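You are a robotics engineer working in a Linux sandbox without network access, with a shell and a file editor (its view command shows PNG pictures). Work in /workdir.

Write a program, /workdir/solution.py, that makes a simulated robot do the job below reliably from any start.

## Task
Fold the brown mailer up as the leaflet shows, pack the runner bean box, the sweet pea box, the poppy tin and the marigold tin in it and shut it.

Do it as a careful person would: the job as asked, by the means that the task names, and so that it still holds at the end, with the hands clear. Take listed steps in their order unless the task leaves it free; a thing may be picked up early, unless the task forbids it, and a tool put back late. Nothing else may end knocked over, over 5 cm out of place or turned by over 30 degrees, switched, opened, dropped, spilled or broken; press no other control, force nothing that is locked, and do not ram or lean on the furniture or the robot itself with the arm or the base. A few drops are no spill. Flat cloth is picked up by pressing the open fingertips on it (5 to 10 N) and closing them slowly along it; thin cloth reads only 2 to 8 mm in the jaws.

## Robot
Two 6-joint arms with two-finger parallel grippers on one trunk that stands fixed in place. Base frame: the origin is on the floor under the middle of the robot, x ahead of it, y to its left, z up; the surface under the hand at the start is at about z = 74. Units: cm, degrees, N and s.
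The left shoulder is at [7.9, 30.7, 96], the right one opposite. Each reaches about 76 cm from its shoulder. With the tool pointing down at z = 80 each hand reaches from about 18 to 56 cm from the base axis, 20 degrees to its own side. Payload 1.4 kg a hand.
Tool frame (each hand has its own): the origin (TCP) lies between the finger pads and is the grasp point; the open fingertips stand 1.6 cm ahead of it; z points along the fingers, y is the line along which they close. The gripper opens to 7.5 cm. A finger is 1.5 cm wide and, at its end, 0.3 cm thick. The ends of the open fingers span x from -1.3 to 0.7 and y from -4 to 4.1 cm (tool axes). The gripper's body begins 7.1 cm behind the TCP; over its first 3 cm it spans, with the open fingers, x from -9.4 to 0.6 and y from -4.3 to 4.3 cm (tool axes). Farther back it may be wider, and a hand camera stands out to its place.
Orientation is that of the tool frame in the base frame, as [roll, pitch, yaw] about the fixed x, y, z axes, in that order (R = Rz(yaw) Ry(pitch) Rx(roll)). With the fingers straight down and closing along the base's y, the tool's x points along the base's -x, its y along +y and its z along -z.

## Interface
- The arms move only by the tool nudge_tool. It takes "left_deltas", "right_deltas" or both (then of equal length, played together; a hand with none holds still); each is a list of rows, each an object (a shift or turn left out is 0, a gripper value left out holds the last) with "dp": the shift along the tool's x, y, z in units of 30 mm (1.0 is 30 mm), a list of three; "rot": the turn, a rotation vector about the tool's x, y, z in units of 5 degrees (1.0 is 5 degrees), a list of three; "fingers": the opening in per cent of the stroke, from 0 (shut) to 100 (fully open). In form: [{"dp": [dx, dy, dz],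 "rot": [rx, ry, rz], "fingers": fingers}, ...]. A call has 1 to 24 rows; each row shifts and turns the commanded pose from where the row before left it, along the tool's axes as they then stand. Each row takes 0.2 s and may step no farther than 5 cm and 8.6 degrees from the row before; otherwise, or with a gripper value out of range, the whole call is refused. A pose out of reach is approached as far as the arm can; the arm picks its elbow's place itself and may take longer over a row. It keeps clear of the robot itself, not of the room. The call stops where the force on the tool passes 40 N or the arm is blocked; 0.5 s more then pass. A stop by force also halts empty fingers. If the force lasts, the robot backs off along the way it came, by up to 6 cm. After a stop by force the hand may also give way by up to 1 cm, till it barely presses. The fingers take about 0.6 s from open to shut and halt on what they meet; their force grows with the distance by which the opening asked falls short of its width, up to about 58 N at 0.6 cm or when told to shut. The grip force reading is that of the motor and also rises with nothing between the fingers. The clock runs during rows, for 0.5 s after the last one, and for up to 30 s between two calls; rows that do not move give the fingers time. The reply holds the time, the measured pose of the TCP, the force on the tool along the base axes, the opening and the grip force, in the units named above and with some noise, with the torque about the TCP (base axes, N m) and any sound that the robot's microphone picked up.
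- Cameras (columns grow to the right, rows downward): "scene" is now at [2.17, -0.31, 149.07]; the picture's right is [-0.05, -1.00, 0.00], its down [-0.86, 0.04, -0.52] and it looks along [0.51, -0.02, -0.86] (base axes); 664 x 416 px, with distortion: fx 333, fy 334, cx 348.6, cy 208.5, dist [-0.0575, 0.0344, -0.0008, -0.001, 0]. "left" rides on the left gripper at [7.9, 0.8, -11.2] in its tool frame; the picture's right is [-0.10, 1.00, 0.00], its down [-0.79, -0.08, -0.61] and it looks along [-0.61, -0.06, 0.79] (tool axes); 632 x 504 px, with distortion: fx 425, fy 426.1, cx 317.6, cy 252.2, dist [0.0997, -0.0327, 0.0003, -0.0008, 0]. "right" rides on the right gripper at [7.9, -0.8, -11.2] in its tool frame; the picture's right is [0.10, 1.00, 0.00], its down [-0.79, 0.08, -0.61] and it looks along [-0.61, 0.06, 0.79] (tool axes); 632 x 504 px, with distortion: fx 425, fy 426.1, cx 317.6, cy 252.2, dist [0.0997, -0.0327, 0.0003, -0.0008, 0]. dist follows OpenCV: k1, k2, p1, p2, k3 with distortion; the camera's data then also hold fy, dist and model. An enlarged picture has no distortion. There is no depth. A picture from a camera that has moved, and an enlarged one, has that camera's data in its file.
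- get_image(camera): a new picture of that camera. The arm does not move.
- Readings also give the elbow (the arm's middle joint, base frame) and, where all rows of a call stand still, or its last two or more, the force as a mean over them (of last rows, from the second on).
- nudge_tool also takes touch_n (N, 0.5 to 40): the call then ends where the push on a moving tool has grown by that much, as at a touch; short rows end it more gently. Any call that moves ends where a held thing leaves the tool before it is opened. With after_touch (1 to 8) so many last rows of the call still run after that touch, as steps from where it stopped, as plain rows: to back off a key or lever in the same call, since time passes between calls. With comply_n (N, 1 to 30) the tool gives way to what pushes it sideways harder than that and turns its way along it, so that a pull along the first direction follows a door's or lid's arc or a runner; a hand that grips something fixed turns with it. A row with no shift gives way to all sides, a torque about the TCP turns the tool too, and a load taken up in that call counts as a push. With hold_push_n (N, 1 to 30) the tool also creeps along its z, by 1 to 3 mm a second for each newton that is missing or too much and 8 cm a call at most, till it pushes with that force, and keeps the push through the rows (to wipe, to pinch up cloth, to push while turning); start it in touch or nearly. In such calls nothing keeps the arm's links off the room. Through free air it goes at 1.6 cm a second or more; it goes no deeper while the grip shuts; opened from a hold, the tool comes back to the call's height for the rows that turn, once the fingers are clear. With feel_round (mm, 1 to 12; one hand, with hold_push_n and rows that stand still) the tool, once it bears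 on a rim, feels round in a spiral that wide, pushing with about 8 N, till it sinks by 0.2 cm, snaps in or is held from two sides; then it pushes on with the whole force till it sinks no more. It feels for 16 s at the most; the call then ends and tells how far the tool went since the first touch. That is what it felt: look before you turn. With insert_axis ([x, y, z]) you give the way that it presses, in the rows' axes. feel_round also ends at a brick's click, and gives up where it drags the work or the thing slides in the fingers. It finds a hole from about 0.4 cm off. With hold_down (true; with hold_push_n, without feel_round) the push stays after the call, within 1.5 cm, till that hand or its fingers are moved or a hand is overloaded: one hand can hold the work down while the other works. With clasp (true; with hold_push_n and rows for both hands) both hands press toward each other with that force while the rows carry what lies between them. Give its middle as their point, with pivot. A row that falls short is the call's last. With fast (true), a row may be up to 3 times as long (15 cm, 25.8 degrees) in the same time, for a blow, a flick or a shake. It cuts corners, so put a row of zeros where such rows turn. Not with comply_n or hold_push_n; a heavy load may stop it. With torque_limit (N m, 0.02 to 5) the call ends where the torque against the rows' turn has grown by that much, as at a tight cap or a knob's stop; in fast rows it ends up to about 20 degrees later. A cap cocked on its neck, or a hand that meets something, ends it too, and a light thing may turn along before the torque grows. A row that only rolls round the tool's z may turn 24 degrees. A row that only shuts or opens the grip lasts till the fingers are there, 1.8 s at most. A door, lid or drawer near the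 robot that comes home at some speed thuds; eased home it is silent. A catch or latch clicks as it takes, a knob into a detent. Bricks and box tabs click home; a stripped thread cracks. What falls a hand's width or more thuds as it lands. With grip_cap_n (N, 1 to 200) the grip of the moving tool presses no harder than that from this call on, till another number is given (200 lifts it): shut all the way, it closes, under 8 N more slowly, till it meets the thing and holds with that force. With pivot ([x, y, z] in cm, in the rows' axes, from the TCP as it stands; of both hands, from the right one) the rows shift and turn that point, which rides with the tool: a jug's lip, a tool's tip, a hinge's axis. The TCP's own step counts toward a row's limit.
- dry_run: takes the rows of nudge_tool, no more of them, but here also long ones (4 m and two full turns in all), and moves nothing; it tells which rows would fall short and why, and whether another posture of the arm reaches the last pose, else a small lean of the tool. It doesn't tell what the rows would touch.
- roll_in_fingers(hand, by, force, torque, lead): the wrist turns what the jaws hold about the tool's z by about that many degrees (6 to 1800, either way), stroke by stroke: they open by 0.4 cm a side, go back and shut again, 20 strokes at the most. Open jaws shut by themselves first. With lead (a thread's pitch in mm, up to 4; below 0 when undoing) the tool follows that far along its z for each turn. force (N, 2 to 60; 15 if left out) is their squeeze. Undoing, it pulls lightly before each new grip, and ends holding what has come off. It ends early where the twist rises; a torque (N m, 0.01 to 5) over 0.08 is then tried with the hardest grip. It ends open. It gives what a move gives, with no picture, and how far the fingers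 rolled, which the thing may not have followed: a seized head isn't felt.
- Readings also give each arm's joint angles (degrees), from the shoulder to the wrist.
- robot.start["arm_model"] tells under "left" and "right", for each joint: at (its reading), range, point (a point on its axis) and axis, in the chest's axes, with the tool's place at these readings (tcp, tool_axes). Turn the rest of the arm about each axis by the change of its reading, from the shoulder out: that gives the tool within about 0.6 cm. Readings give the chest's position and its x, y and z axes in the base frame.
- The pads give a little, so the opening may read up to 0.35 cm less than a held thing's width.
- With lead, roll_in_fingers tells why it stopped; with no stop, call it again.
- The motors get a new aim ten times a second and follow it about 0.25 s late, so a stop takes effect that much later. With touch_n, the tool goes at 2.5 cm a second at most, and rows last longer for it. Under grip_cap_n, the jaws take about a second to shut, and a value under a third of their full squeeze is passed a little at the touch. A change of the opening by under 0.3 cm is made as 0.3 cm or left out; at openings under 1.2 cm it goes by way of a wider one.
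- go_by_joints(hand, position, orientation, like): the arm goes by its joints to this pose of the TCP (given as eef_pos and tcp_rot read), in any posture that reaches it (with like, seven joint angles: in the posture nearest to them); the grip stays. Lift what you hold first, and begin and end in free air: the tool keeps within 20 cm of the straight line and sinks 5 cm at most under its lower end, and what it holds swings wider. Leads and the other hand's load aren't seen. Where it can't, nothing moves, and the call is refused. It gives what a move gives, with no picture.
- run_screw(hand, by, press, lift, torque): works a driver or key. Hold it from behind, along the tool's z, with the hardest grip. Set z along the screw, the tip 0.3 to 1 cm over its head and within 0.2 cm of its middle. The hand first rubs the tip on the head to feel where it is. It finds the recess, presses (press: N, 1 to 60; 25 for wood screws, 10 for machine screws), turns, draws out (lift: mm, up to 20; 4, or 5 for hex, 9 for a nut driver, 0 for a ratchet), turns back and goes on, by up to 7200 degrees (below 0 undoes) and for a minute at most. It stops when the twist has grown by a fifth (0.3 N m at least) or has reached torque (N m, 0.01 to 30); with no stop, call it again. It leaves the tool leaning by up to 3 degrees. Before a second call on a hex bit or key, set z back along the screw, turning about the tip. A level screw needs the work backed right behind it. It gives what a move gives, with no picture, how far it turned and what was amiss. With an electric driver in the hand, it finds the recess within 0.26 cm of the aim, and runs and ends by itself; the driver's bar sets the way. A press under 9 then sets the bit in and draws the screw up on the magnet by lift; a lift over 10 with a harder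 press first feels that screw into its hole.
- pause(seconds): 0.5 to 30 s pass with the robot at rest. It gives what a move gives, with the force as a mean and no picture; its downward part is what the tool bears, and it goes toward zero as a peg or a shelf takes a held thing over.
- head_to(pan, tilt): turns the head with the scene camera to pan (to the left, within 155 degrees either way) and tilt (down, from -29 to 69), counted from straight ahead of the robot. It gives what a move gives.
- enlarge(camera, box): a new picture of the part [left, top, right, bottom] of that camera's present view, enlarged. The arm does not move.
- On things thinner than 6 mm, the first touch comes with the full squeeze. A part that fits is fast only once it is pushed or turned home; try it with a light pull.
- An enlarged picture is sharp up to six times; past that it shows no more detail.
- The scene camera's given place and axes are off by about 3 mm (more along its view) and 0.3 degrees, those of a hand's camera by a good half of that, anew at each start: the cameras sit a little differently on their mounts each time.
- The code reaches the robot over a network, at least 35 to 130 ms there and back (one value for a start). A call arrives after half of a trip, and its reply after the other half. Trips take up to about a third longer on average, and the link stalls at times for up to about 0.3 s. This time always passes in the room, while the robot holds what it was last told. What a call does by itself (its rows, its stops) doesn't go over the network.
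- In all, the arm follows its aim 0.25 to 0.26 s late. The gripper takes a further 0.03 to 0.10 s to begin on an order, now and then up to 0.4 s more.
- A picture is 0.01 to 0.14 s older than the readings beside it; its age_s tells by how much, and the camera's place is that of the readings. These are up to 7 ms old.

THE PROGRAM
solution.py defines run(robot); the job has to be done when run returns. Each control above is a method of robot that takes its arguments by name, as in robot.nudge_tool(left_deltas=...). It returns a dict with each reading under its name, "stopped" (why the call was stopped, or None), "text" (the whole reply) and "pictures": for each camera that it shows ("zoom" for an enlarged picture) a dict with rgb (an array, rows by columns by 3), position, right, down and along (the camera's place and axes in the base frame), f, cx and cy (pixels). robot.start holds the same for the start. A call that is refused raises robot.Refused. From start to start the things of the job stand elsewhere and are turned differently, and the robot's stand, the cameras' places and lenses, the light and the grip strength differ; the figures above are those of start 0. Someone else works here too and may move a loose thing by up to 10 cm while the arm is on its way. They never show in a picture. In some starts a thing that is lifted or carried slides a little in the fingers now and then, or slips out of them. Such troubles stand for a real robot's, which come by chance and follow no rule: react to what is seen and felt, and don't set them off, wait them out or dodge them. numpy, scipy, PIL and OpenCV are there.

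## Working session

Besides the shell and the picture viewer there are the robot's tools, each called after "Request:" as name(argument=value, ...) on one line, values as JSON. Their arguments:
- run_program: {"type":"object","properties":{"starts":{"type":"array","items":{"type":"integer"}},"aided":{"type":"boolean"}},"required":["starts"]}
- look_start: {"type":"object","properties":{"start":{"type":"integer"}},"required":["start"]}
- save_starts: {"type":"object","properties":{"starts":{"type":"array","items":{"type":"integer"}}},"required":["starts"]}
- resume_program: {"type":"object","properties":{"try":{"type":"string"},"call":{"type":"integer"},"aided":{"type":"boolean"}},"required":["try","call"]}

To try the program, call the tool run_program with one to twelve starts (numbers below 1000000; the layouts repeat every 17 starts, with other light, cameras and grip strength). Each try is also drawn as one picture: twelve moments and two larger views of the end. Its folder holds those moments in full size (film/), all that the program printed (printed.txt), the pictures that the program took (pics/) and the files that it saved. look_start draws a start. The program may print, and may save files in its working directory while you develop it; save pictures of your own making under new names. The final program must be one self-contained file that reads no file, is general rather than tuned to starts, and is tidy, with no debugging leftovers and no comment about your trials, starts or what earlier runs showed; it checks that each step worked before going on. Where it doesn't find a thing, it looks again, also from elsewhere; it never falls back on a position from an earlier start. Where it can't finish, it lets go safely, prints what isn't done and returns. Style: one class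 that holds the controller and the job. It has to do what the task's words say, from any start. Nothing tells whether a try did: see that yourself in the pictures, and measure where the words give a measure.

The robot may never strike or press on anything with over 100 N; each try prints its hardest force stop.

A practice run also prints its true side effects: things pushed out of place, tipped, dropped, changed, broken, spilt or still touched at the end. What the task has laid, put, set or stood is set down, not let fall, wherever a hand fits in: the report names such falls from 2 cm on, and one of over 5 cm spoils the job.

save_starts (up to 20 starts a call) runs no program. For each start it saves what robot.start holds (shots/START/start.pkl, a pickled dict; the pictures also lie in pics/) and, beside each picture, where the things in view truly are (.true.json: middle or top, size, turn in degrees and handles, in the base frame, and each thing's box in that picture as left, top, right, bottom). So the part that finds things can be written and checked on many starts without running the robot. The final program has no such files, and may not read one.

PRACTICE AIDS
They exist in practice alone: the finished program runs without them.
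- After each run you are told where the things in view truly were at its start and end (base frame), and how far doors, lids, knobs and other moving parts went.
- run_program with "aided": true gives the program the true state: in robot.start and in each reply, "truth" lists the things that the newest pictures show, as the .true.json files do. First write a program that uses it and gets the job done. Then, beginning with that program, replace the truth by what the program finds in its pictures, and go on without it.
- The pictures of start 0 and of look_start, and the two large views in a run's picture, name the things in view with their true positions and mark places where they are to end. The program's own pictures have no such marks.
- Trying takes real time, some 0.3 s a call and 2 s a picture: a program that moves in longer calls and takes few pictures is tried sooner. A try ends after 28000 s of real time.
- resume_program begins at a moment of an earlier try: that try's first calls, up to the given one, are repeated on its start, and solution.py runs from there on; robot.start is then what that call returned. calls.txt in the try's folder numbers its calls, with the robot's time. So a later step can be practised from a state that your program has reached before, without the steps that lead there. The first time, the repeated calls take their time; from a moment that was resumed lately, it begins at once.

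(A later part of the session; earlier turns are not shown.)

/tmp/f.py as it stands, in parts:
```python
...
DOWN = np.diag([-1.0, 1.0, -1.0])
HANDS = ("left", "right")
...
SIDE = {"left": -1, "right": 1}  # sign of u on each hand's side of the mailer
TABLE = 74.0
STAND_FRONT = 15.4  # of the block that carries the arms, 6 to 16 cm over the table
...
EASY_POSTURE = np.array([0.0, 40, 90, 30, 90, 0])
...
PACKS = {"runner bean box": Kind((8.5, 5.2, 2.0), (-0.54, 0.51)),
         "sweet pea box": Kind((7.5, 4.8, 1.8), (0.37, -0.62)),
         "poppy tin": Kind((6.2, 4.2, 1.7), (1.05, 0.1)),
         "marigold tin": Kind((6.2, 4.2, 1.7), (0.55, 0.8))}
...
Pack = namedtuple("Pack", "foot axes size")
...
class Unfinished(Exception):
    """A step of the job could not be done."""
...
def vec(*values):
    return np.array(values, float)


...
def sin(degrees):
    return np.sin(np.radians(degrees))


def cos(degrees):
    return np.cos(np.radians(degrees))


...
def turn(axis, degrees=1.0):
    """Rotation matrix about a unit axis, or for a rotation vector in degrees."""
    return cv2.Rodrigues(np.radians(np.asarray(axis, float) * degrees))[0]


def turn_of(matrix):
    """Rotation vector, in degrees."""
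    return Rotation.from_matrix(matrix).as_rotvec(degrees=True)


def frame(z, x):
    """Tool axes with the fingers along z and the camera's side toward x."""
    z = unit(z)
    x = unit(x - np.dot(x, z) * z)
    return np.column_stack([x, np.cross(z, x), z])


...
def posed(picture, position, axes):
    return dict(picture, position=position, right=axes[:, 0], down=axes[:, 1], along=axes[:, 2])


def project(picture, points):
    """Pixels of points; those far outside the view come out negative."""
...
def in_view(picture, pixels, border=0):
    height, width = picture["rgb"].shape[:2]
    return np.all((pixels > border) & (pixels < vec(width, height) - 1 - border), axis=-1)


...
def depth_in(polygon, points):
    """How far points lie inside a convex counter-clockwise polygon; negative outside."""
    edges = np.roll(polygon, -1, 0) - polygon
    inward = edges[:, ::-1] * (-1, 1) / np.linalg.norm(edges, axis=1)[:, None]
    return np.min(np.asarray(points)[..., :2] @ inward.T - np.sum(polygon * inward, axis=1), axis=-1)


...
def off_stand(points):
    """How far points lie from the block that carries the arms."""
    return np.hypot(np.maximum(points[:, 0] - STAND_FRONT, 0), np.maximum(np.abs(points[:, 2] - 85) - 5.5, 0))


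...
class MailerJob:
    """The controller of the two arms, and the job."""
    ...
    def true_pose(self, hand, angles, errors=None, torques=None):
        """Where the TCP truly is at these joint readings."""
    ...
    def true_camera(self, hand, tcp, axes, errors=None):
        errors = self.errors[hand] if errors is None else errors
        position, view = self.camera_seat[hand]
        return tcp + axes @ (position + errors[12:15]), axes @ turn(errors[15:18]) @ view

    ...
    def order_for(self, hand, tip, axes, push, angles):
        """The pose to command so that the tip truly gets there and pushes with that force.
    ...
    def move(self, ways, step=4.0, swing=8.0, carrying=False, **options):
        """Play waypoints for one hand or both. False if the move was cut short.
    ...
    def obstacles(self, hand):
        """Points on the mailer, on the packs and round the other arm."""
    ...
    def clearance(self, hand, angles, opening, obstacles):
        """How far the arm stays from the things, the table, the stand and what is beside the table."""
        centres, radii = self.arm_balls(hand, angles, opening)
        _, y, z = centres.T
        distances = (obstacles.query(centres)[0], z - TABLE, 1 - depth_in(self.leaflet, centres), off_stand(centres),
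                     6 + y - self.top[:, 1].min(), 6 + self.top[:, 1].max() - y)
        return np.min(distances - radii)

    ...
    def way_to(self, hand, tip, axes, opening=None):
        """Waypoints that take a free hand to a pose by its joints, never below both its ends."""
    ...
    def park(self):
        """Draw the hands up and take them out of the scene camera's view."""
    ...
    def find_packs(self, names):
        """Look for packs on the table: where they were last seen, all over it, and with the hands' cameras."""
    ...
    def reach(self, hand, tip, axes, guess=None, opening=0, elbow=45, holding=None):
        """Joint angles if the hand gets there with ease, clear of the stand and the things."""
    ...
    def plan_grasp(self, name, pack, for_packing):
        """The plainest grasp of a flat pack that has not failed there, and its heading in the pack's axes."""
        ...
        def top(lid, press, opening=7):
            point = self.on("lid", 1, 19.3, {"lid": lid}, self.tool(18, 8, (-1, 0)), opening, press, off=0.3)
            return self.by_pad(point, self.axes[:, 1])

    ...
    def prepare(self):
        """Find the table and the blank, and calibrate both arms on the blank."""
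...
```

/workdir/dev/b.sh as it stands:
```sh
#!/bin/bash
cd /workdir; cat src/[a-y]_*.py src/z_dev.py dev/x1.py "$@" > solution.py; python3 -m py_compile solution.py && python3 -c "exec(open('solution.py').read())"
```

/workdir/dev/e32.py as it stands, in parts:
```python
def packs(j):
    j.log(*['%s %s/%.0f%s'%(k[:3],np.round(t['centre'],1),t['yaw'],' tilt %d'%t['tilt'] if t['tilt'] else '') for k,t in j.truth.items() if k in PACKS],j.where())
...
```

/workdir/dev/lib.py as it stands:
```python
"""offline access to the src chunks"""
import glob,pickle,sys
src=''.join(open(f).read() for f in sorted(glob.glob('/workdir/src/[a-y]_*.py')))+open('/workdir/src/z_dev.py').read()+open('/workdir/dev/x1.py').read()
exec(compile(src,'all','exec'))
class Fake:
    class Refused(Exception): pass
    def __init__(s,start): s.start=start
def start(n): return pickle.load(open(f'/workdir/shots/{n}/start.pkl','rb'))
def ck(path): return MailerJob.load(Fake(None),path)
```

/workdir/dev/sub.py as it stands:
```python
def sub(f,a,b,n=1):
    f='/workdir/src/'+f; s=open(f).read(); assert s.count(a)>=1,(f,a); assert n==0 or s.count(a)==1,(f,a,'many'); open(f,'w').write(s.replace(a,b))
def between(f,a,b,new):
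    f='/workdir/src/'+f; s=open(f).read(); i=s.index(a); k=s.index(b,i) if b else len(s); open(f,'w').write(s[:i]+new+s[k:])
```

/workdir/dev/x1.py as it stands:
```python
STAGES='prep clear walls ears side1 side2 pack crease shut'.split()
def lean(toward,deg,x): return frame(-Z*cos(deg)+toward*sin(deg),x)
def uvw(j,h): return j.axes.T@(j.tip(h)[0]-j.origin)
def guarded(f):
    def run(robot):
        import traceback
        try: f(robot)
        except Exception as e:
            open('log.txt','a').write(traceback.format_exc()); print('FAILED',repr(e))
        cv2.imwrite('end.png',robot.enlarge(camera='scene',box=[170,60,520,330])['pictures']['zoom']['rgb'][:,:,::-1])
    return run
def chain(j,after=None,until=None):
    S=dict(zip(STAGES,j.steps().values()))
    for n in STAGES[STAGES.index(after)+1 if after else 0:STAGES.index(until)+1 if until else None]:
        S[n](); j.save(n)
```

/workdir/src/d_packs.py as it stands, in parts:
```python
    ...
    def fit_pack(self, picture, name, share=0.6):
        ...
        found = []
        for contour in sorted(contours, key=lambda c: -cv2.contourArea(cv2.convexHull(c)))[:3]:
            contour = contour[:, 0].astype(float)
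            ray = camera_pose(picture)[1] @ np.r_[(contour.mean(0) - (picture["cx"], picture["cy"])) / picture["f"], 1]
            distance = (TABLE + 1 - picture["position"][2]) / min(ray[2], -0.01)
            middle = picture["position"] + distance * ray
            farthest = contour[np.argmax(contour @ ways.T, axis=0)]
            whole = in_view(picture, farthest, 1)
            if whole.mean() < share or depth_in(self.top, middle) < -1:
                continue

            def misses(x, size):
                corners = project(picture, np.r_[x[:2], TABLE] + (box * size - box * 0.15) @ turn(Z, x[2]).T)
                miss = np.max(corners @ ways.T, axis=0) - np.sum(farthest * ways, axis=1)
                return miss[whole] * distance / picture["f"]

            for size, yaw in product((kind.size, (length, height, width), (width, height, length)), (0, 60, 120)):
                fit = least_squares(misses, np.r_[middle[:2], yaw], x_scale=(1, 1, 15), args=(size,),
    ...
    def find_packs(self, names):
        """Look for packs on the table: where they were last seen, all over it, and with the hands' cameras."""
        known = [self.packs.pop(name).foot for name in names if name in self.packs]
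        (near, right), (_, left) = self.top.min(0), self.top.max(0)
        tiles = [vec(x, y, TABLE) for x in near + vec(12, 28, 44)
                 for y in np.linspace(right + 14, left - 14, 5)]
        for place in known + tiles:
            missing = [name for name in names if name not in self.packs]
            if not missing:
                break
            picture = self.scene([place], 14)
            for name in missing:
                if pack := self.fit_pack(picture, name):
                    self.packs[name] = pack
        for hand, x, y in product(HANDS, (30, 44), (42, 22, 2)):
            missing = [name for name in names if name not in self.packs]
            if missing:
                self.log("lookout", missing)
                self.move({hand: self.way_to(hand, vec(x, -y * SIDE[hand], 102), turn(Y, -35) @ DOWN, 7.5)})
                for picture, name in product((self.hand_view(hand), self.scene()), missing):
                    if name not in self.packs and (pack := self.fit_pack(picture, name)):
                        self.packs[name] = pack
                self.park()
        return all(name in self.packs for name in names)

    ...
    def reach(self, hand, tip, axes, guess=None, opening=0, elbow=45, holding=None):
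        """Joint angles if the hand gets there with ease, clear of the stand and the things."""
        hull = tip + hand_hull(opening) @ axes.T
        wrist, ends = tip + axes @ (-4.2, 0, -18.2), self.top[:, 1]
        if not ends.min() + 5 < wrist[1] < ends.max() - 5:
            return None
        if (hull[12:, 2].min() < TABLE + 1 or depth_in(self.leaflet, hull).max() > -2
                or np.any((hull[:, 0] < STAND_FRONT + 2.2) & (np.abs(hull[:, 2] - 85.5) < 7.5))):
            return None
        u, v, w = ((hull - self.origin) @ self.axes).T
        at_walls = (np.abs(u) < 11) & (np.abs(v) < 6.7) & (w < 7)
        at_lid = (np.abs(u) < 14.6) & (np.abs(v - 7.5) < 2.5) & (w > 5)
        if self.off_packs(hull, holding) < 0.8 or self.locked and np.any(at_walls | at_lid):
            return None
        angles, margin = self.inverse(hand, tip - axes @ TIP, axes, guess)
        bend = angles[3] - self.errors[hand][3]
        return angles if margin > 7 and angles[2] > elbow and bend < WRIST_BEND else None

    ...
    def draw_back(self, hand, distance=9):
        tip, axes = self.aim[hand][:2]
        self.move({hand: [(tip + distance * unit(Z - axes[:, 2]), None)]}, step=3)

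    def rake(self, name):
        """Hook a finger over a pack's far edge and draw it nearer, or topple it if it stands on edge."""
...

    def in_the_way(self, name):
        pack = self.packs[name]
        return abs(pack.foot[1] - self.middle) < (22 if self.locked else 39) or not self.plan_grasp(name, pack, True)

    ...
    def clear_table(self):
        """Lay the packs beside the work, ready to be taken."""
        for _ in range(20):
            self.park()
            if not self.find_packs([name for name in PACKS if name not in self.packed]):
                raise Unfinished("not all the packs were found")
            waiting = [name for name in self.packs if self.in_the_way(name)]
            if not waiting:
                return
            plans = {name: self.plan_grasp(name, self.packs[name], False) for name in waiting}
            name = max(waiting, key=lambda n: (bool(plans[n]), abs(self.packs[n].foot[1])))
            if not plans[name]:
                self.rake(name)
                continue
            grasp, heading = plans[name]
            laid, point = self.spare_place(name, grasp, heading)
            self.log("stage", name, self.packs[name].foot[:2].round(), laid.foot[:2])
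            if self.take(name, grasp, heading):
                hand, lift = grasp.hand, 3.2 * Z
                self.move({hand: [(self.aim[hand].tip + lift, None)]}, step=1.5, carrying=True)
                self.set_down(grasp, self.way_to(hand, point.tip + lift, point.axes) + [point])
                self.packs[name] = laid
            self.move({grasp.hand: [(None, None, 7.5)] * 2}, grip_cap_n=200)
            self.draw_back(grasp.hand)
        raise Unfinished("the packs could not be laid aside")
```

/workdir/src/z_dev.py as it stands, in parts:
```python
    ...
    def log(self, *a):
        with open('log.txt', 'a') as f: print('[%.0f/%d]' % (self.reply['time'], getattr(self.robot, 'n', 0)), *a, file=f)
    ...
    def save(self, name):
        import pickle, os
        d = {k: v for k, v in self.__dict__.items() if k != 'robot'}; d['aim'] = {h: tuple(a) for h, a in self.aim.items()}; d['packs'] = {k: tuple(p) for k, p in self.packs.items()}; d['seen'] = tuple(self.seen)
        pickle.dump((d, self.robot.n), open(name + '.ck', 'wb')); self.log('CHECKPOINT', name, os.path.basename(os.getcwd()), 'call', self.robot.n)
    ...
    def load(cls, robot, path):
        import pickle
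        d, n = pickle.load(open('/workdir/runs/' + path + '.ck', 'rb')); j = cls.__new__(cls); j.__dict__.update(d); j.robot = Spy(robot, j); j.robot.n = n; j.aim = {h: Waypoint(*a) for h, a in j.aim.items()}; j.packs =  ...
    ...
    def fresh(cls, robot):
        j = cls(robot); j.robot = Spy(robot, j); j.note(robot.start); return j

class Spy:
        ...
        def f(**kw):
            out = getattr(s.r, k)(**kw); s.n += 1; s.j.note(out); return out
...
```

View /workdir/runs/102_start234/film.png

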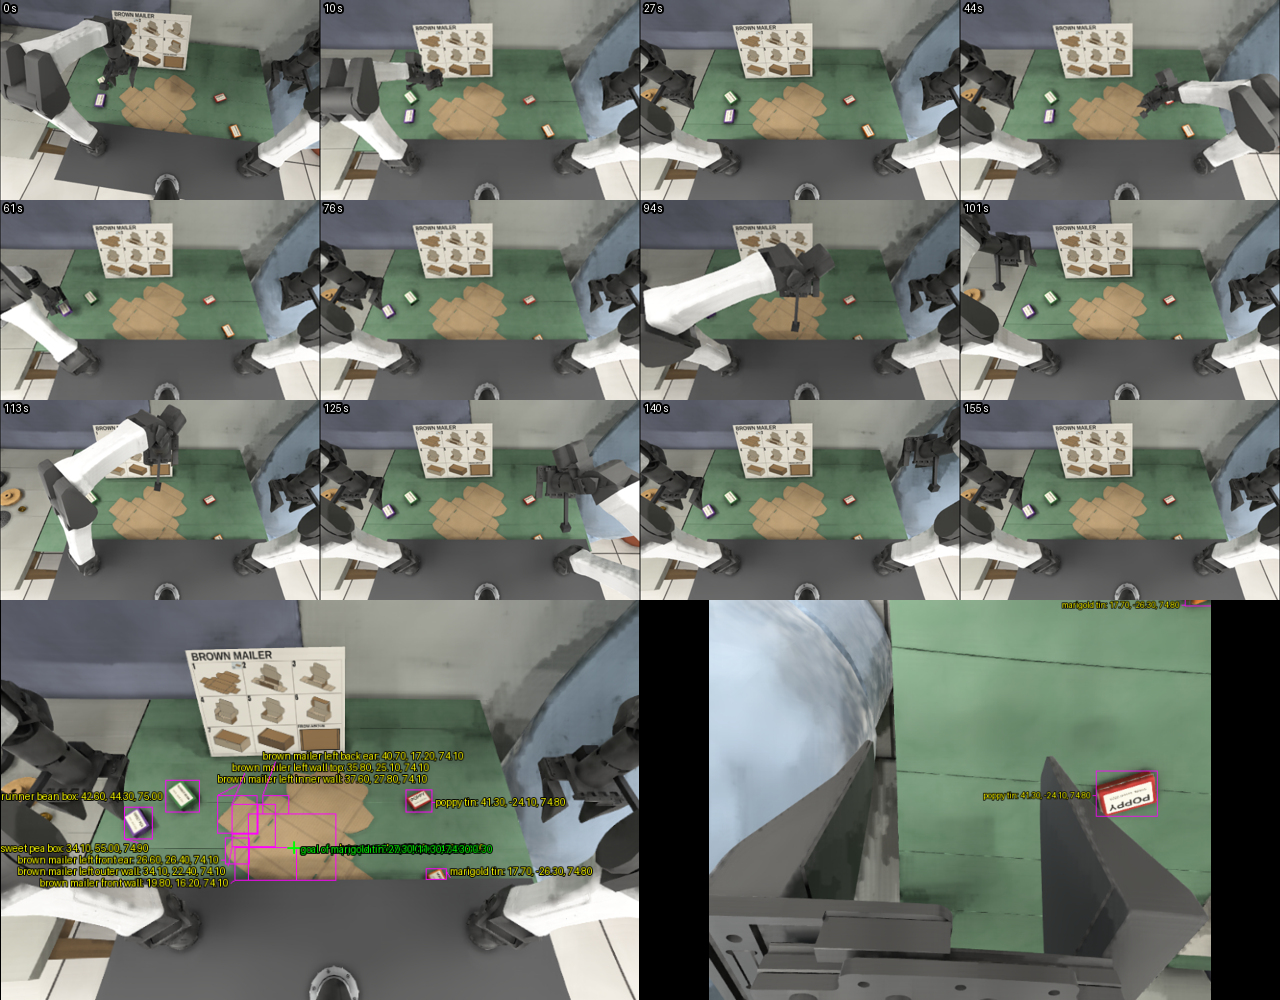

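```bash
cd /workdir && cat > dev/near.py <<'E'
import sys; sys.argv=sys.argv[:1]
exec(open('/workdir/dev/sim.py').read())
j=ck('102_start234/prep'); j.packs={}
print(j.chain['right']['range'].T, j.top.min(0), j.top.max(0))
for x in (11,13,15,17,19,21,23):
    row=[]
    for y in range(-48,60,6):
        pack=Pack(vec(x,y,TABLE),turn(Z,20),vec(6.2,4.2,1.7)); j.packs={'marigold tin':pack}
        tip=pack.foot+X+1.7*Z; ok='..'
        for hand,lean_,roll in product(HANDS[::1 if y>0 else -1],(30,40,50,58),(1,-1)):
            axes=frame(-sin(lean_)*X-cos(lean_)*Z,roll*Y)
            if all(j.reach(hand,tip+k*X,axes,None,0,33,'marigold tin') is not None for k in (0,9)): ok=hand[0]+str(lean_)+'+-'[roll<0]; break
        row.append('%5s%s'%(ok,'G' if x>=15 and j.plan_grasp('marigold tin',pack,False) else ' '))
    print(x,*row)
# lookouts
j.packs={}
for hand in HANDS:
  for y,way in ((48,-1),(8,1),(22,-1),(26,1)):
    s=-SIDE[hand]
    axes=turn(Z,90*way*s)@turn(Y,-25)@DOWN; tip=vec(28,y*s,96)
    (tcp,ax),q=j.order_for(hand,tip,axes,np.zeros(3),EASY_POSTURE)
    lo,hi=j.chain[hand]['range'].T
    tcp,ax=j.true_pose(hand,q); pic=posed(j.lens[hand],*j.true_camera(hand,tcp,ax))
    ys=np.arange(-70,70); px=project(pic,np.c_[np.full(len(ys),15),ys,np.full(len(ys),75)])
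    good=in_view(pic,px,25)&(px[:,1]<200)
    print(hand,y,way,q.round(),'m%.0f'%min((q-lo).min(),(hi-q).min()),'sees',ys[good].min(),ys[good].max(),'cols',px[good,0].round()[[0,-1]],'clear %.1f'%j.clearance(hand,q,7.5,j.obstacles(hand)))
E
OMP_NUM_THREADS=1 python3 dev/near.py; grep -n "def hand_view" -A14 src/c_vision.py
```

```text
[[-148.  -88.    2.  -88.    2. -118.]
 [ 173.  118.  175.   88.  178.  118.]] [ 18.5 -52. ] [82.5 67. ]
11    ..     ..     ..     ..     ..     ..     ..     ..     ..     ..     ..     ..     ..     ..     ..     ..     ..     .. 
13    ..     ..     ..     ..     ..     ..     ..     ..     ..     ..     ..     ..     ..     ..     ..     ..     ..     .. 
15    ..     ..     ..     ..     ..     ..     ..     ..     ..     ..     ..     ..     ..     ..     ..     ..     ..     .. 
17    ..   r30+   r30+   r30+   r30+   r30+   r30-   r30-   r30-   l30+   l30+   l30+   l30+   l30+   l30+   l30+   l30-   l30- 
19    ..G  r30+G  r30+G  r30+G  r30+G  r30+G  r30-G  r30-G  r30-G  l30+G  l30+G  l30+G  l30+G  l30+G  l30+G  l30+G  l30-G  l30-G
21  r40-G  r30+G  r30+G  r30+G  r30+G  r30+G  r30-G  r30-G    ..G  l30+G  l30+G  l30+G  l30+G  l30+G  l30+G  l30+G  l30-G  l30-G
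23    ..G  r30+G  r30+G  r30+G  r30+G  r30+G  r30-G  r30-G    ..G  l30+G  l30+G  l30+G  l30+G  l30+G  l30+G  l30+G  l30-G  l30-G
left 48 -1 [ -46.    2.  103.   82.   72. -142.] m-24 sees 30 46 cols [161.  53.] clear 9.0
left 8 1 [ 52.   7.  97.  82. 109. 144.] m-26 sees 13 28 cols [567. 501.] clear 8.9
left 22 -1 [ 11. -12. 116.  71.  66. -80.] m17 sees -6 15 cols [221. 135.] clear 9.6
left 26 1 [ 20.  -8. 112.  83. 115. 111.] m5 sees 35 57 cols [503. 446.] clear 9.4
right 48 -1 [ -46.    2.  104.   82.   69. -143.] m-25 sees -46 -30 cols [582. 474.] clear -5.4
right 8 1 [ 50.   7.  98.  82. 107. 141.] m-23 sees -28 -13 cols [128.  60.] clear 9.4
right 22 -1 [ 10. -11. 116.  72.  64. -82.] m16 sees -15 6 cols [498. 412.] clear 10.0
right 26 1 [ 19.  -8. 113.  82. 112. 108.] m6 sees -56 -35 cols [180. 121.] clear 9.8
21:    def hand_view(self, hand):
22-        picture = self.robot.get_image(camera=hand)["pictures"][hand]
23-        return posed(picture, *self.true_camera(hand, *self.true_pose(hand, self.joints(hand))))
24-
25-    @staticmethod
26-    def colours(picture):
27-        """Masks of the card and of the table, and every pixel's hue without the colour cast."""
28-        logs = np.log(cv2.GaussianBlur(picture["rgb"].astype(np.float32), (0, 0), 0.8) + 4)
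29-        hue = logs[..., :2] - logs[..., 1:]
30-        some, centre = hue[::4, ::4].reshape(-1, 2), TABLE_HUE
31-        for radius in (0.12, 0.09, 0.06, 0.05):
32-            near = np.linalg.norm(some - centre, axis=1) < radius
33-            if near.sum() > 100:
34-                centre = some[near].mean(0)
35-        hue = hue - 0.8 * (centre - TABLE_HUE)
```

```bash
cd /workdir && python3 - <<'E'
exec(open('/workdir/dev/sub.py').read())
sub('d_packs.py','''        for hand, x, y in product(HANDS, (30, 44), (42, 22, 2)):
            missing = [name for name in names if name not in self.packs]
            if missing:
                self.log("lookout", missing)
                self.move({hand: self.way_to(hand, vec(x, -y * SIDE[hand], 102), turn(Y, -35) @ DOWN, 7.5)})
''','''        # These look along the foot of the stand, and then out over the table.
        lookouts = [(hand, vec(28, -22 * SIDE[hand], 96), turn(Z, yaw * SIDE[hand]) @ turn(Y, -10) @ DOWN, 0)
                    for yaw, hand in product((-80, 90), HANDS)]
        lookouts += [(hand, vec(x, -y * SIDE[hand], 102), turn(Y, -35) @ DOWN, 7.5)
                     for hand, x, y in product(HANDS, (30, 44), (42, 22, 2))]
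        for hand, tip, axes, opening in lookouts:
            missing = [name for name in names if name not in self.packs]
            if missing:
                self.log("lookout", missing)
                self.move({hand: self.way_to(hand, tip, axes, opening) + [(None, None)]})
''')
sub('d_packs.py','''            if whole.mean() < share or depth_in(self.top, middle) < -1:
''','''            # The table may go on under the stand, where the head cannot see it.
            if whole.mean() < share or depth_in(self.top, (max(middle[0], STAND_FRONT + 6), middle[1])) < -1:
''')
sub('d_packs.py','''                or np.any((hull[:, 0] < STAND_FRONT + 2.2) & (np.abs(hull[:, 2] - 85.5) < 7.5))):
''','''                or off_stand(hull).min() < 1.3 or off_stand(hull[12:]).min() < 2.2):
''')
sub('d_packs.py','''    def in_the_way(self, name):''','''    def draw_out(self, name):
        """Press a fingertip on a pack that lies at the foot of the stand, and drag it out."""
        pack = self.packs[name]
        for ahead, hand, lean, roll in product((0, 1, 1.7), HANDS[::1 if pack.foot[1] > 0 else -1],
                                               (30, 40, 50, 58), (1, -1)):
            tip, axes = pack.foot + (ahead, 0, pack.size[2]), frame(-sin(lean) * X - cos(lean) * Z, roll * Y)
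            if all(self.reach(hand, tip + k * X, axes, None, 0, 33, name) is not None for k in (0, 10)):
                self.log("draw out", hand, ahead, lean, roll, pack.foot[:2].round(1), (self.truth or {}).get(name, {}).get("centre"))
                if self.move({hand: self.way_to(hand, tip + 7 * X + 4 * Z, axes, 0) + [(tip + Z, None)]}):
                    self.move({hand: [(tip + k * X, None, 0, -6 * Z) for k in (0, 10)]}, step=1)
                return self.draw_back(hand, 6)
        raise Unfinished(f"the {name} is out of reach")

    def in_the_way(self, name):''')
sub('d_packs.py','''                self.rake(name)
''','''                (self.draw_out if self.packs[name].foot[0] < STAND_FRONT + 7 else self.rake)(name)
''')
E
sed -i 's/for x in (11,13,15,17,19,21,23)/for x in (11,12,13,15,17,22)/; s/for hand,lean_,roll in product(HANDS\[::1 if y>0 else -1\],/for ah,hand,lean_,roll in product((0,1,1.7),HANDS[::1 if y>0 else -1],/; s/tip=pack.foot+X+1.7\*Z/tip=pack.foot+1.7*Z/; s/tip+k\*X,axes,None,0,33/tip+(k+ah)*X,axes,None,0,33/; s/ok=hand\[0\]+str(lean_)/ok=hand[0]+str(int(ah*10))+"\/"+str(lean_)/; s/range(-48,60,6)/range(-48,60,8)/; s/%5s%s/%7s%s/' dev/near.py; sed -i '/# lookouts/,$d' dev/near.py; OMP_NUM_THREADS=1 python3 dev/near.py
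cat > dev/e51.py <<'E'
@guarded
def run(robot):
    j=MailerJob.fresh(robot); j.prepare(); j.save('prep')
    j.clear_table(); j.save('clear')
E
dev/b.sh dev/e51.py
```

```text
[[-148.  -88.    2.  -88.    2. -118.]
 [ 173.  118.  175.   88.  178.  118.]] [ 18.5 -52. ] [82.5 67. ]
11      ..       ..       ..       ..       ..       ..       ..       ..       ..       ..       ..       ..       ..       .. 
12      ..  r17/58-  r17/58+  r17/58+       ..       ..       ..       ..  l17/58-  l17/58+  l17/58+  l17/58+       ..       .. 
13      ..  r10/50+  r10/50+  r10/50+  r10/50+       ..       ..       ..  l10/50+  l10/50+  l10/50+  l10/50+  l10/50-       .. 
15 r10/50-   r0/50+   r0/50+   r0/50+   r0/50+  r10/40-       ..  l10/40+   l0/50+   l0/50+   l0/50+   l0/50+   l0/50-  l10/40- 
17  r0/50-   r0/30+   r0/30+   r0/30+   r0/30-   r0/30-   r0/30-   l0/30+   l0/30+   l0/30+   l0/30+   l0/30+   l0/30-   l0/30- 
22  r0/40-G  r0/30+G  r0/30+G  r0/30+G  r0/30+G  r0/30-G      ..G  l0/30+G  l0/30+G  l0/30+G  l0/30+G  l0/30+G  l0/30-G  l0/30-G
```

Request:
run_program(starts=[200,234], aided=true)

```text
start 200: the program ran to its end; ended at 118 s after 94 calls; force stops 0; side effects: none; picture: runs/103_start200/film.png
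truly, at the start (base frame, cm): brown mailer middle [27.0, 11.5, 74.1], turned -123.0 degrees; runner bean box middle [42.6, 44.3, 75.0], turned -136.0 degrees; brown mailer inside top [27.3, 11.3, 74.3], turned -123.0 degrees; sweet pea box middle [31.2, 42.4, 74.9], turned -174.0 degrees; poppy tin middle [41.3, -24.1, 74.8], turned -62.0 degrees; marigold tin middle [23.2, -31.4, 74.8], turned -159.0 degrees; brown mailer right back ear middle [27.4, -3.3, 74.1], turned to 0.0 degrees (shut 90.0, open 0.0); brown mailer right outer wall middle [19.9, 0.6, 74.1], turned to -0.0 degrees (shut 90.0, open 0.0); brown mailer right wall top middle [18.1, -2.1, 74.1], turned to 0.0 degrees (shut 90.0, open 0.0); brown mailer right lid wing middle [35.2, -7.1, 74.1], turned to 0.0 degrees (shut 90.0, open 0.0); brown mailer right inner wall middle [16.4, -4.8, 74.1], turned to 0.0 degrees (shut 90.0, open 0.0); brown mailer back wall middle [34.2, 6.8, 74.1], turned to -0.0 degrees (shut 90.0, open 0.0); brown mailer left front ear middle [26.6, 26.4, 74.1], turned to -0.0 degrees (shut 90.0, open 0.0); brown mailer left wall top middle [35.8, 25.1, 74.1], turned to 0.0 degrees (shut 90.0, open 0.0); brown mailer left inner wall middle [37.6, 27.8, 74.1], turned to 0.0 degrees (shut 90.0, open 0.0); brown mailer left outer wall middle [34.1, 22.4, 74.1], turned to -0.0 degrees (shut 90.0, open 0.0)
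truly, at the end (base frame, cm): brown mailer middle [27.0, 11.5, 74.1], turned -123.0 degrees; runner bean box middle [42.6, 44.3, 75.0], turned -136.0 degrees; brown mailer inside top [27.3, 11.3, 74.3], turned -123.0 degrees; sweet pea box middle [34.2, 54.9, 74.9], turned -139.0 degrees; poppy tin middle [51.1, -42.8, 74.8], turned -16.0 degrees; marigold tin middle [37.4, -43.0, 74.8], turned -115.0 degrees; brown mailer left front ear middle [26.6, 26.4, 74.1], turned to -0.0 degrees (shut 90.0, open 0.0); brown mailer left inner wall middle [37.6, 27.8, 74.1], turned to 0.0 degrees (shut 90.0, open 0.0); brown mailer left wall top middle [35.8, 25.1, 74.1], turned to 0.0 degrees (shut 90.0, open 0.0); brown mailer left outer wall middle [34.1, 22.4, 74.1], turned to -0.0 degrees (shut 90.0, open 0.0); brown mailer front wall middle [19.8, 16.2, 74.1], turned to 0.0 degrees (shut 90.0, open 0.0); brown mailer left back ear middle [40.7, 17.2, 74.1], turned to 0.0 degrees (shut 90.0, open 0.0)
truly, parts that move: brown mailer right back ear turns from 90 (shut) to 0 (open) degrees: 0 at the start, 0 to 0 on the way, 0 at the end; brown mailer right outer wall turns from 90 (shut) to 0 (open) degrees: -0 at the start, -0 to -0 on the way, -0 at the end; brown mailer right wall top turns from 90 (shut) to 0 (open) degrees: 0 at the start, 0 to 0 on the way, 0 at the end; brown mailer right lid wing turns from 90 (shut) to 0 (open) degrees: 0 at the start, 0 to 0 on the way, 0 at the end; brown mailer right inner wall turns from 90 (shut) to 0 (open) degrees: 0 at the start, 0 to 0 on the way, 0 at the end; brown mailer back wall turns from 90 (shut) to 0 (open) degrees: -0 at the start, -0 to -0 on the way, -0 at the end; brown mailer left front ear turns from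 90 (shut) to 0 (open) degrees: -0 at the start, -0 to -0 on the way, -0 at the end; brown mailer left wall top turns from 90 (shut) to 0 (open) degrees: 0 at the start, 0 to 0 on the way, 0 at the end

start 234: the program ran to its end; ended at 134 s after 115 calls; force stops 0; side effects: none; picture: runs/103_start234/film.png
truly, at the start (base frame, cm): brown mailer middle [27.0, 11.5, 74.1], turned -123.0 degrees; runner bean box middle [42.6, 44.3, 75.0], turned -136.0 degrees; brown mailer inside top [27.3, 11.3, 74.3], turned -123.0 degrees; sweet pea box middle [31.2, 42.4, 74.9], turned -174.0 degrees; poppy tin middle [41.3, -24.1, 74.8], turned -62.0 degrees; marigold tin middle [23.2, -31.4, 74.8], turned -159.0 degrees; brown mailer left outer wall middle [34.1, 22.4, 74.1], turned to -0.0 degrees (shut 90.0, open 0.0); brown mailer left wall top middle [35.8, 25.1, 74.1], turned to 0.0 degrees (shut 90.0, open 0.0); brown mailer left front ear middle [26.6, 26.4, 74.1], turned to -0.0 degrees (shut 90.0, open 0.0); brown mailer left inner wall middle [37.6, 27.8, 74.1], turned to 0.0 degrees (shut 90.0, open 0.0); brown mailer left back ear middle [40.7, 17.2, 74.1], turned to 0.0 degrees (shut 90.0, open 0.0); brown mailer front wall middle [19.8, 16.2, 74.1], turned to 0.0 degrees (shut 90.0, open 0.0); brown mailer back wall middle [34.2, 6.8, 74.1], turned to -0.0 degrees (shut 90.0, open 0.0); brown mailer left lid wing middle [47.3, 11.5, 74.1], turned to 0.0 degrees (shut 90.0, open 0.0); brown mailer lid middle [41.2, 2.3, 74.1], turned to -0.0 degrees (shut 90.0, open 0.0); brown mailer right outer wall middle [19.9, 0.6, 74.1], turned to -0.0 degrees (shut 90.0, open 0.0)
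truly, at the end (base frame, cm): brown mailer middle [27.0, 11.5, 74.1], turned -123.0 degrees; runner bean box middle [42.6, 44.3, 75.0], turned -136.0 degrees; brown mailer inside top [27.3, 11.3, 74.3], turned -123.0 degrees; sweet pea box middle [34.1, 54.9, 74.9], turned -139.0 degrees; poppy tin middle [51.6, -43.0, 74.8], turned -16.0 degrees; marigold tin middle [37.6, -43.0, 74.8], turned -143.0 degrees; brown mailer left front ear middle [26.6, 26.4, 74.1], turned to -0.0 degrees (shut 90.0, open 0.0); brown mailer left inner wall middle [37.6, 27.8, 74.1], turned to 0.0 degrees (shut 90.0, open 0.0); brown mailer left wall top middle [35.8, 25.1, 74.1], turned to 0.0 degrees (shut 90.0, open 0.0); brown mailer left outer wall middle [34.1, 22.4, 74.1], turned to -0.0 degrees (shut 90.0, open 0.0); brown mailer front wall middle [19.8, 16.2, 74.1], turned to 0.0 degrees (shut 90.0, open 0.0); brown mailer left back ear middle [40.7, 17.2, 74.1], turned to 0.0 degrees (shut 90.0, open 0.0)
truly, parts that move: brown mailer left outer wall turns from 90 (shut) to 0 (open) degrees: -0 at the start, -0 to -0 on the way, -0 at the end; brown mailer left wall top turns from 90 (shut) to 0 (open) degrees: 0 at the start, 0 to 0 on the way, 0 at the end; brown mailer left front ear turns from 90 (shut) to 0 (open) degrees: -0 at the start, -0 to -0 on the way, -0 at the end; brown mailer left inner wall turns from 90 (shut) to 0 (open) degrees: 0 at the start, 0 to 0 on the way, 0 at the end; brown mailer left back ear turns from 90 (shut) to 0 (open) degrees: 0 at the start, 0 to 0 on the way, 0 at the end; brown mailer front wall turns from 90 (shut) to 0 (open) degrees: 0 at the start, 0 to 0 on the way, 0 at the end; brown mailer back wall turns from 90 (shut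) to 0 (open) degrees: -0 at the start, -0 to -0 on the way, -0 at the end; brown mailer left lid wing turns from 90 (shut) to 0 (open) degrees: 0 at the start, 0 to 0 on the way, 0 at the end
```

```bash
cd /workdir && tail -n +8 runs/103_start200/log.txt | cut -c1-150; echo; tail -n +8 runs/103_start234/log.txt | cut -c1-150; ls runs/103_start234/pics | tail -42 | head -30 | tr '\n' ' '
```

```text
[73/63] stage marigold tin [ 24. -32.] [ 38.   -43.25]
[77/65] take marigold tin ('r', 180, 30, 0, 0.5) [0.2 0.1] 1
[82/67] gap 6.16 8.7 [-0.  0.  0.]
[88/70] set down True 6.16 [0.1 0.  0.1]
[94/78] stage poppy tin [ 42. -25.] [ 52.   -43.25]
[98/80] take poppy tin ('r', 180, 30, 0, 0.5) [0.2 0.1] 0
[104/82] gap 4.18 6.6 [ 0.1 -0.   0. ]
[111/85] set down True 4.18 [-0.2  0.1  0.2]
[117/93] CHECKPOINT clear 103_start200 call 93

[62/59] set down False 0.0 [ 0.  -0.1  0. ]
[70/69] stage sweet pea box [31. 42.] [34.   54.75]
[73/71] take sweet pea box ('l', 0, 30, 0, 0.5) [ 0.1 -0.1] 0
[78/73] gap 4.69 10.8 [ 0.  -0.1  0.1]
[84/76] set down True 4.69 [ 0.1 -0.   0. ]
[90/84] stage marigold tin [ 23. -32.] [ 38.   -43.25]
[93/86] take marigold tin ('r', -12, 30, 0, 0.5) [-0.1  0.2] 0
[100/88] gap 4.16 11.0 [0.1 0.  0.1]
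[105/91] set down True 4.16 [-0.   0.2  0. ]
[112/99] stage poppy tin [ 42. -24.] [ 52.   -43.25]
[116/101] take poppy tin ('r', 180, 30, 0, 0.5) [-0.  0.] 0
[121/103] gap 4.18 6.4 [-0.   0.1 -0. ]
[128/106] set down True 4.18 [-0.2  0.1  0. ]
[134/114] CHECKPOINT clear 103_start234 call 114
061_left.json 061_left.png 075_zoom.json 075_zoom.png 076_zoom.json 076_zoom.png 077_zoom.json 077_zoom.png 079_zoom.json 079_zoom.png 081_left.json 081_left.png 094_zoom.json 094_zoom.png 095_zoom.json 095_zoom.png 096_zoom.json 096_zoom.png 097_zoom.json 097_zoom.png 100_right.json 100_right.png 113_zoom.json 113_zoom.png 114_zoom.json 114_zoom.png 115_zoom.json 115_zoom.png 116_zoom.json 116_zoom.png 
```

```bash
cd /workdir && sed -n 68,76p runs/102_start234/calls.txt | tr '\n' ';'; cat > dev/e52.py <<'E'
@guarded
def run(robot):
    j=MailerJob.load(robot,'102_start234/prep'); j.reply=robot.start; j.astray=True; j.park()
    j.find_packs(list(PACKS)); j.save('found')
    j.log({k:(p.foot[:2].round(1),round(turn_of(p.axes)[2]),j.truth.get(k,{}).get('centre')) for k,p in j.packs.items()})
    j.clear_table(); j.save('clear')
E
dev/b.sh dev/e52.py
```

```text
68 68.4 s enlarge;69 71.4 s nudge_tool;70 71.4 s get_image;71 72.4 s nudge_tool;72 73.6 s nudge_tool;73 76.2 s nudge_tool;74 76.2 s enlarge;75 76.5 s enlarge;76 76.6 s enlarge;
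```

Request:
resume_program(try="102_start234", call=73, aided=true)

```text
start 234: the program ran to its end; ended at 203 s after 109 calls; force stops 0; side effects: none; picture: runs/104_start234/film.png
truly, at the start (base frame, cm): brown mailer middle [27.0, 11.5, 74.1], turned -123.0 degrees; runner bean box middle [42.6, 44.3, 75.0], turned -136.0 degrees; brown mailer inside top [27.3, 11.3, 74.3], turned -123.0 degrees; sweet pea box middle [31.2, 42.4, 74.9], turned -174.0 degrees; poppy tin middle [41.3, -24.1, 74.8], turned -62.0 degrees; marigold tin middle [23.2, -31.4, 74.8], turned -159.0 degrees; brown mailer left outer wall middle [34.1, 22.4, 74.1], turned to -0.0 degrees (shut 90.0, open 0.0); brown mailer left wall top middle [35.8, 25.1, 74.1], turned to 0.0 degrees (shut 90.0, open 0.0); brown mailer left front ear middle [26.6, 26.4, 74.1], turned to -0.0 degrees (shut 90.0, open 0.0); brown mailer left inner wall middle [37.6, 27.8, 74.1], turned to 0.0 degrees (shut 90.0, open 0.0); brown mailer left back ear middle [40.7, 17.2, 74.1], turned to 0.0 degrees (shut 90.0, open 0.0); brown mailer front wall middle [19.8, 16.2, 74.1], turned to 0.0 degrees (shut 90.0, open 0.0); brown mailer back wall middle [34.2, 6.8, 74.1], turned to -0.0 degrees (shut 90.0, open 0.0); brown mailer left lid wing middle [47.3, 11.5, 74.1], turned to 0.0 degrees (shut 90.0, open 0.0); brown mailer lid middle [41.2, 2.3, 74.1], turned to -0.0 degrees (shut 90.0, open 0.0); brown mailer right outer wall middle [19.9, 0.6, 74.1], turned to -0.0 degrees (shut 90.0, open 0.0)
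truly, at the end (base frame, cm): brown mailer middle [27.0, 11.5, 74.1], turned -123.0 degrees; runner bean box middle [42.6, 44.3, 75.0], turned -136.0 degrees; brown mailer inside top [27.3, 11.3, 74.3], turned -123.0 degrees; sweet pea box middle [34.1, 55.0, 74.9], turned -139.0 degrees; poppy tin middle [41.3, -24.1, 74.8], turned -62.0 degrees; marigold tin middle [17.7, -26.3, 74.8], turned -157.0 degrees; brown mailer left front ear middle [26.6, 26.4, 74.1], turned to -0.0 degrees (shut 90.0, open 0.0); brown mailer left inner wall middle [37.6, 27.8, 74.1], turned to 0.0 degrees (shut 90.0, open 0.0); brown mailer left wall top middle [35.8, 25.1, 74.1], turned to 0.0 degrees (shut 90.0, open 0.0); brown mailer left outer wall middle [34.1, 22.4, 74.1], turned to -0.0 degrees (shut 90.0, open 0.0); brown mailer front wall middle [19.8, 16.2, 74.1], turned to 0.0 degrees (shut 90.0, open 0.0); brown mailer left back ear middle [40.7, 17.2, 74.1], turned to 0.0 degrees (shut 90.0, open 0.0)
truly, parts that move: brown mailer left outer wall turns from 90 (shut) to 0 (open) degrees: -0 at the start, -0 to -0 on the way, -0 at the end; brown mailer left wall top turns from 90 (shut) to 0 (open) degrees: 0 at the start, 0 to 0 on the way, 0 at the end; brown mailer left front ear turns from 90 (shut) to 0 (open) degrees: -0 at the start, -0 to -0 on the way, -0 at the end; brown mailer left inner wall turns from 90 (shut) to 0 (open) degrees: 0 at the start, 0 to 0 on the way, 0 at the end; brown mailer left back ear turns from 90 (shut) to 0 (open) degrees: 0 at the start, 0 to 0 on the way, 0 at the end; brown mailer front wall turns from 90 (shut) to 0 (open) degrees: 0 at the start, 0 to 0 on the way, 0 at the end; brown mailer back wall turns from 90 (shut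) to 0 (open) degrees: -0 at the start, -0 to -0 on the way, -0 at the end; brown mailer left lid wing turns from 90 (shut) to 0 (open) degrees: 0 at the start, 0 to 0 on the way, 0 at the end
FAILED Unfinished('not all the packs were found')
```

```bash
cd /workdir && head -8 runs/104_start234/log.txt | cut -c1-250; grep -c lookout runs/104_start234/log.txt; python3 - <<'E'
import cv2,glob,numpy as np
fs=[f for f in sorted(glob.glob('/workdir/runs/104_start234/pics/*.png')) if 'left' in f or 'right' in f]
fs=[f for f in fs if int(f.split('/')[-1][:3])>90][:4]; print(fs)
ims=[cv2.resize(cv2.imread(f),None,fx=.8,fy=.8) for f in fs]
cv2.imwrite('/workdir/pics/a.png',np.vstack([np.hstack(ims[:2]),np.hstack(ims[2:])]))
E
```

```text
[78/61] lookout ['marigold tin']
[87/65] lookout ['marigold tin']
[94/69] CHECKPOINT found 104_start234 call 69
[94/69] {'poppy tin': (array([ 41.6, -24.5]), 118, [41.3, -24.1, 74.8]), 'sweet pea box': (array([34. , 54.6]), 40, [34.1, 55.0, 74.9]), 'runner bean box': (array([42.5, 44.2]), 44, [42.6, 44.3, 75.0]), 'marigold tin': (array([ 19.1, -25.7]), -160, [
[94/88] lookout ['marigold tin']
[103/92] lookout ['marigold tin']
[111/96] lookout ['marigold tin']
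[117/100] lookout ['marigold tin']
18
['/workdir/runs/104_start234/pics/107_left.png', '/workdir/runs/104_start234/pics/112_right.png', '/workdir/runs/104_start234/pics/136_left.png', '/workdir/runs/104_start234/pics/141_right.png']
```

View /workdir/pics/a.png

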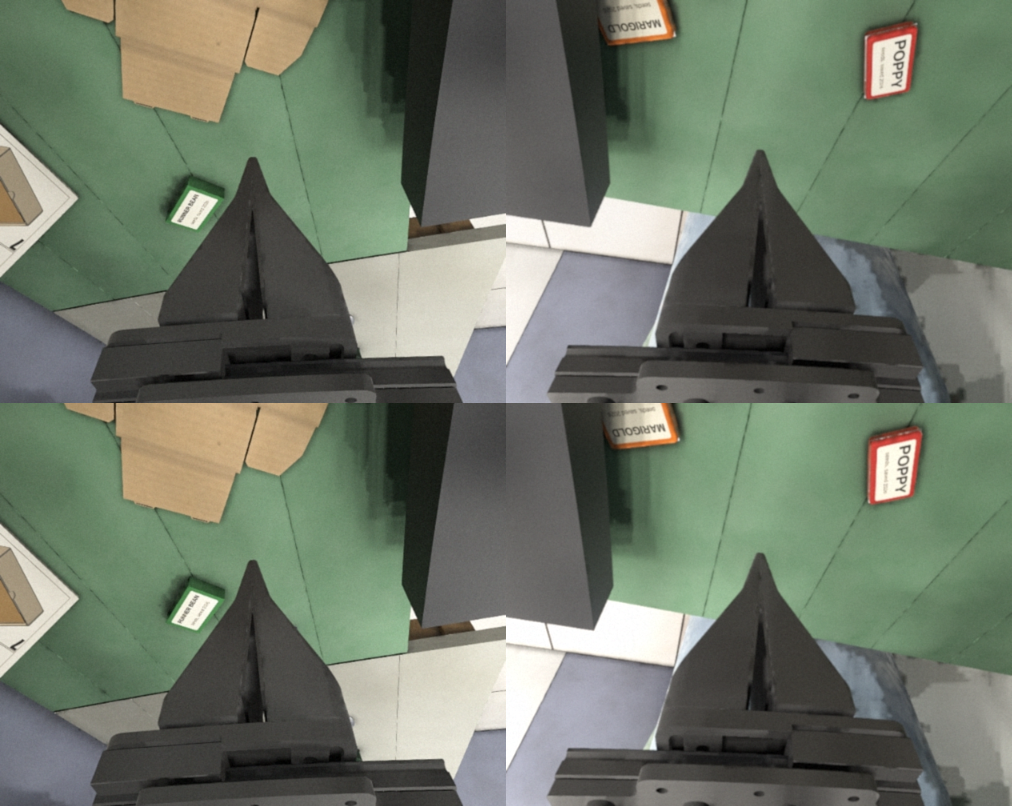

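```bash
cd /workdir && cat > dev/near2.py <<'E'
import sys; sys.argv=sys.argv[:1]
exec(open('/workdir/dev/sim.py').read())
j=ck('102_start234/prep'); j.packs={}; j.top=np.array([(18.5,-68),(82,-68),(82,68),(18.5,68.)])
k=ck('102_start217/side2'); k.packs={}; k.top=j.top; k.origin[1]=0
FING=np.array([(316,185),(270,290),(195,385),(110,420),(110,504),(570,504),(570,420),(440,385),(360,290)],np.float32)
box=np.array([*product((-3.2,3.2),(-3.2,3.2),(1.7,))])
ys=np.arange(-60,61,2)
def cover(hand,q,x):
    pic=posed(j.lens[hand],*j.true_camera(hand,*j.true_pose(hand,q))); out=[]; c=pic['position']
    for y in ys:
        P=box+(x,y,TABLE); px=project(pic,P)
        t=(c[2]-79.5)/(c[2]-P[:,2]); under=c[0]+t*(P[:,0]-c[0])
        out.append(in_view(pic,px,3).all() and all(cv2.pointPolygonTest(FING,tuple(map(float,p)),False)<0 for p in px) and under.min()>15.4 and np.linalg.norm(P[0]-c)<58)
    return np.array(out)
def rng(m):
    s=''.join('#' if v else '.' for v in m); return s
print(' '*34,''.join('|' if y%20==0 else ' ' for y in ys))
hand='left'; res=[]
obs=k.obstacles(hand)
for x,y,z,yaw,lean_ in product((24,28,32),range(-10,56,8),(82,86,90),(-165,-150,-135,-120,-105,105,120,135,150),(15,30,42)):
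    axes=turn(Z,yaw)@turn(Y,-lean_)@DOWN
    q=j.reach(hand,vec(x,y,z),axes)
    if q is None: continue
    a,b=cover(hand,q,14),cover(hand,q,19)
    res.append(((x,y,z,yaw,lean_),a&b,k.clearance(hand,q,0,obs),j.clearance(hand,q,0,j.obstacles(hand)) if (a&b).sum()>8 else 0))
import pickle; pickle.dump(res,open('/tmp/near2.pkl','wb'))
for safe in (-9,3):
    left=np.abs(ys)<=56; print('safe',safe)
    for _ in range(4):
        best=max((r for r in res if r[2]>safe and r[3]>3),key=lambda r:((r[1]|r[1][::-1])&left).sum()+.1*r[1].sum())
        left&=~(best[1]|best[1][::-1]); print('%-24s %4.1f %4.1f'%(best[0],best[2],best[3]),rng(best[1]))
        if not left.any(): break
E
OMP_NUM_THREADS=1 timeout 550 python3 dev/near2.py
```

```text
                                   |         |         |         |         |         |         |
safe -9
(24, -2, 82, -135, 42)    3.3  5.5 ..........#####################..............................
(24, -10, 82, -135, 30)   4.0  3.9 ......##########........####.................................
(24, -2, 82, -135, 42)    3.3  5.5 ..........#####################..............................
(24, -2, 82, -135, 42)    3.3  5.5 ..........#####################..............................
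safe 3
(24, -2, 82, -135, 42)    3.3  5.5 ..........#####################..............................
(24, -10, 82, -135, 30)   4.0  3.9 ......##########........####.................................
(24, -2, 82, -135, 42)    3.3  5.5 ..........#####################..............................
(24, -2, 82, -135, 42)    3.3  5.5 ..........#####################..............................
```

```bash
cd /workdir && sed -i 's/and under.min()>15.4 and/and np.all((under>15.4)|(np.abs(c[1]+t*(P[:,1]-c[1]))>43)) and/; s/product((24,28,32),range(-10,56,8),(82,86,90),(-165,-150,-135,-120,-105,105,120,135,150),(15,30,42))/product((24,26,28),(-4,0,4,20,26,32,38),(82,86,90),(-135,-125,90,100,110,120),(15,30,42))/; s/for safe in (-9,3)/for safe in (3,)/' dev/near2.py && OMP_NUM_THREADS=1 timeout 550 python3 dev/near2.py; python3 - <<'E'
import pickle,numpy as np
res=pickle.load(open('/tmp/near2.pkl','rb'))
for sel in (lambda r:r[0][3]>0,lambda r:r[0][3]<0):
  for r in sorted([r for r in res if sel(r) and r[3]>3],key=lambda r:-r[1].sum())[:5]: print('%-24s %4.1f %4.1f'%(r[0],r[2],r[3]),''.join('#' if v else '.' for v in r[1]))
E
```

```text
                                   |         |         |         |         |         |         |
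safe 3
(24, -4, 82, -135, 42)    3.5  5.5 .........###############.#####...............................
(28, 32, 82, 90, 30)      6.9  6.9 ....................................................#########
(24, 0, 82, -135, 42)     3.6  5.5 ...........#####################.............................
(28, 32, 82, 90, 30)      6.9  6.9 ....................................................#########
(24, 0, 82, -135, 42)     3.6  5.5 ...........#####################.............................
(24, -4, 82, -135, 42)    3.5  5.5 .........###############.#####...............................
(24, 4, 82, -135, 42)     5.6  5.5 .............###########.#########...........................
(24, 0, 82, -125, 42)     4.4  5.1 ............########.##.########.............................
(26, -4, 82, -135, 42)    3.5  7.3 ..........#########..##.#######..............................
```

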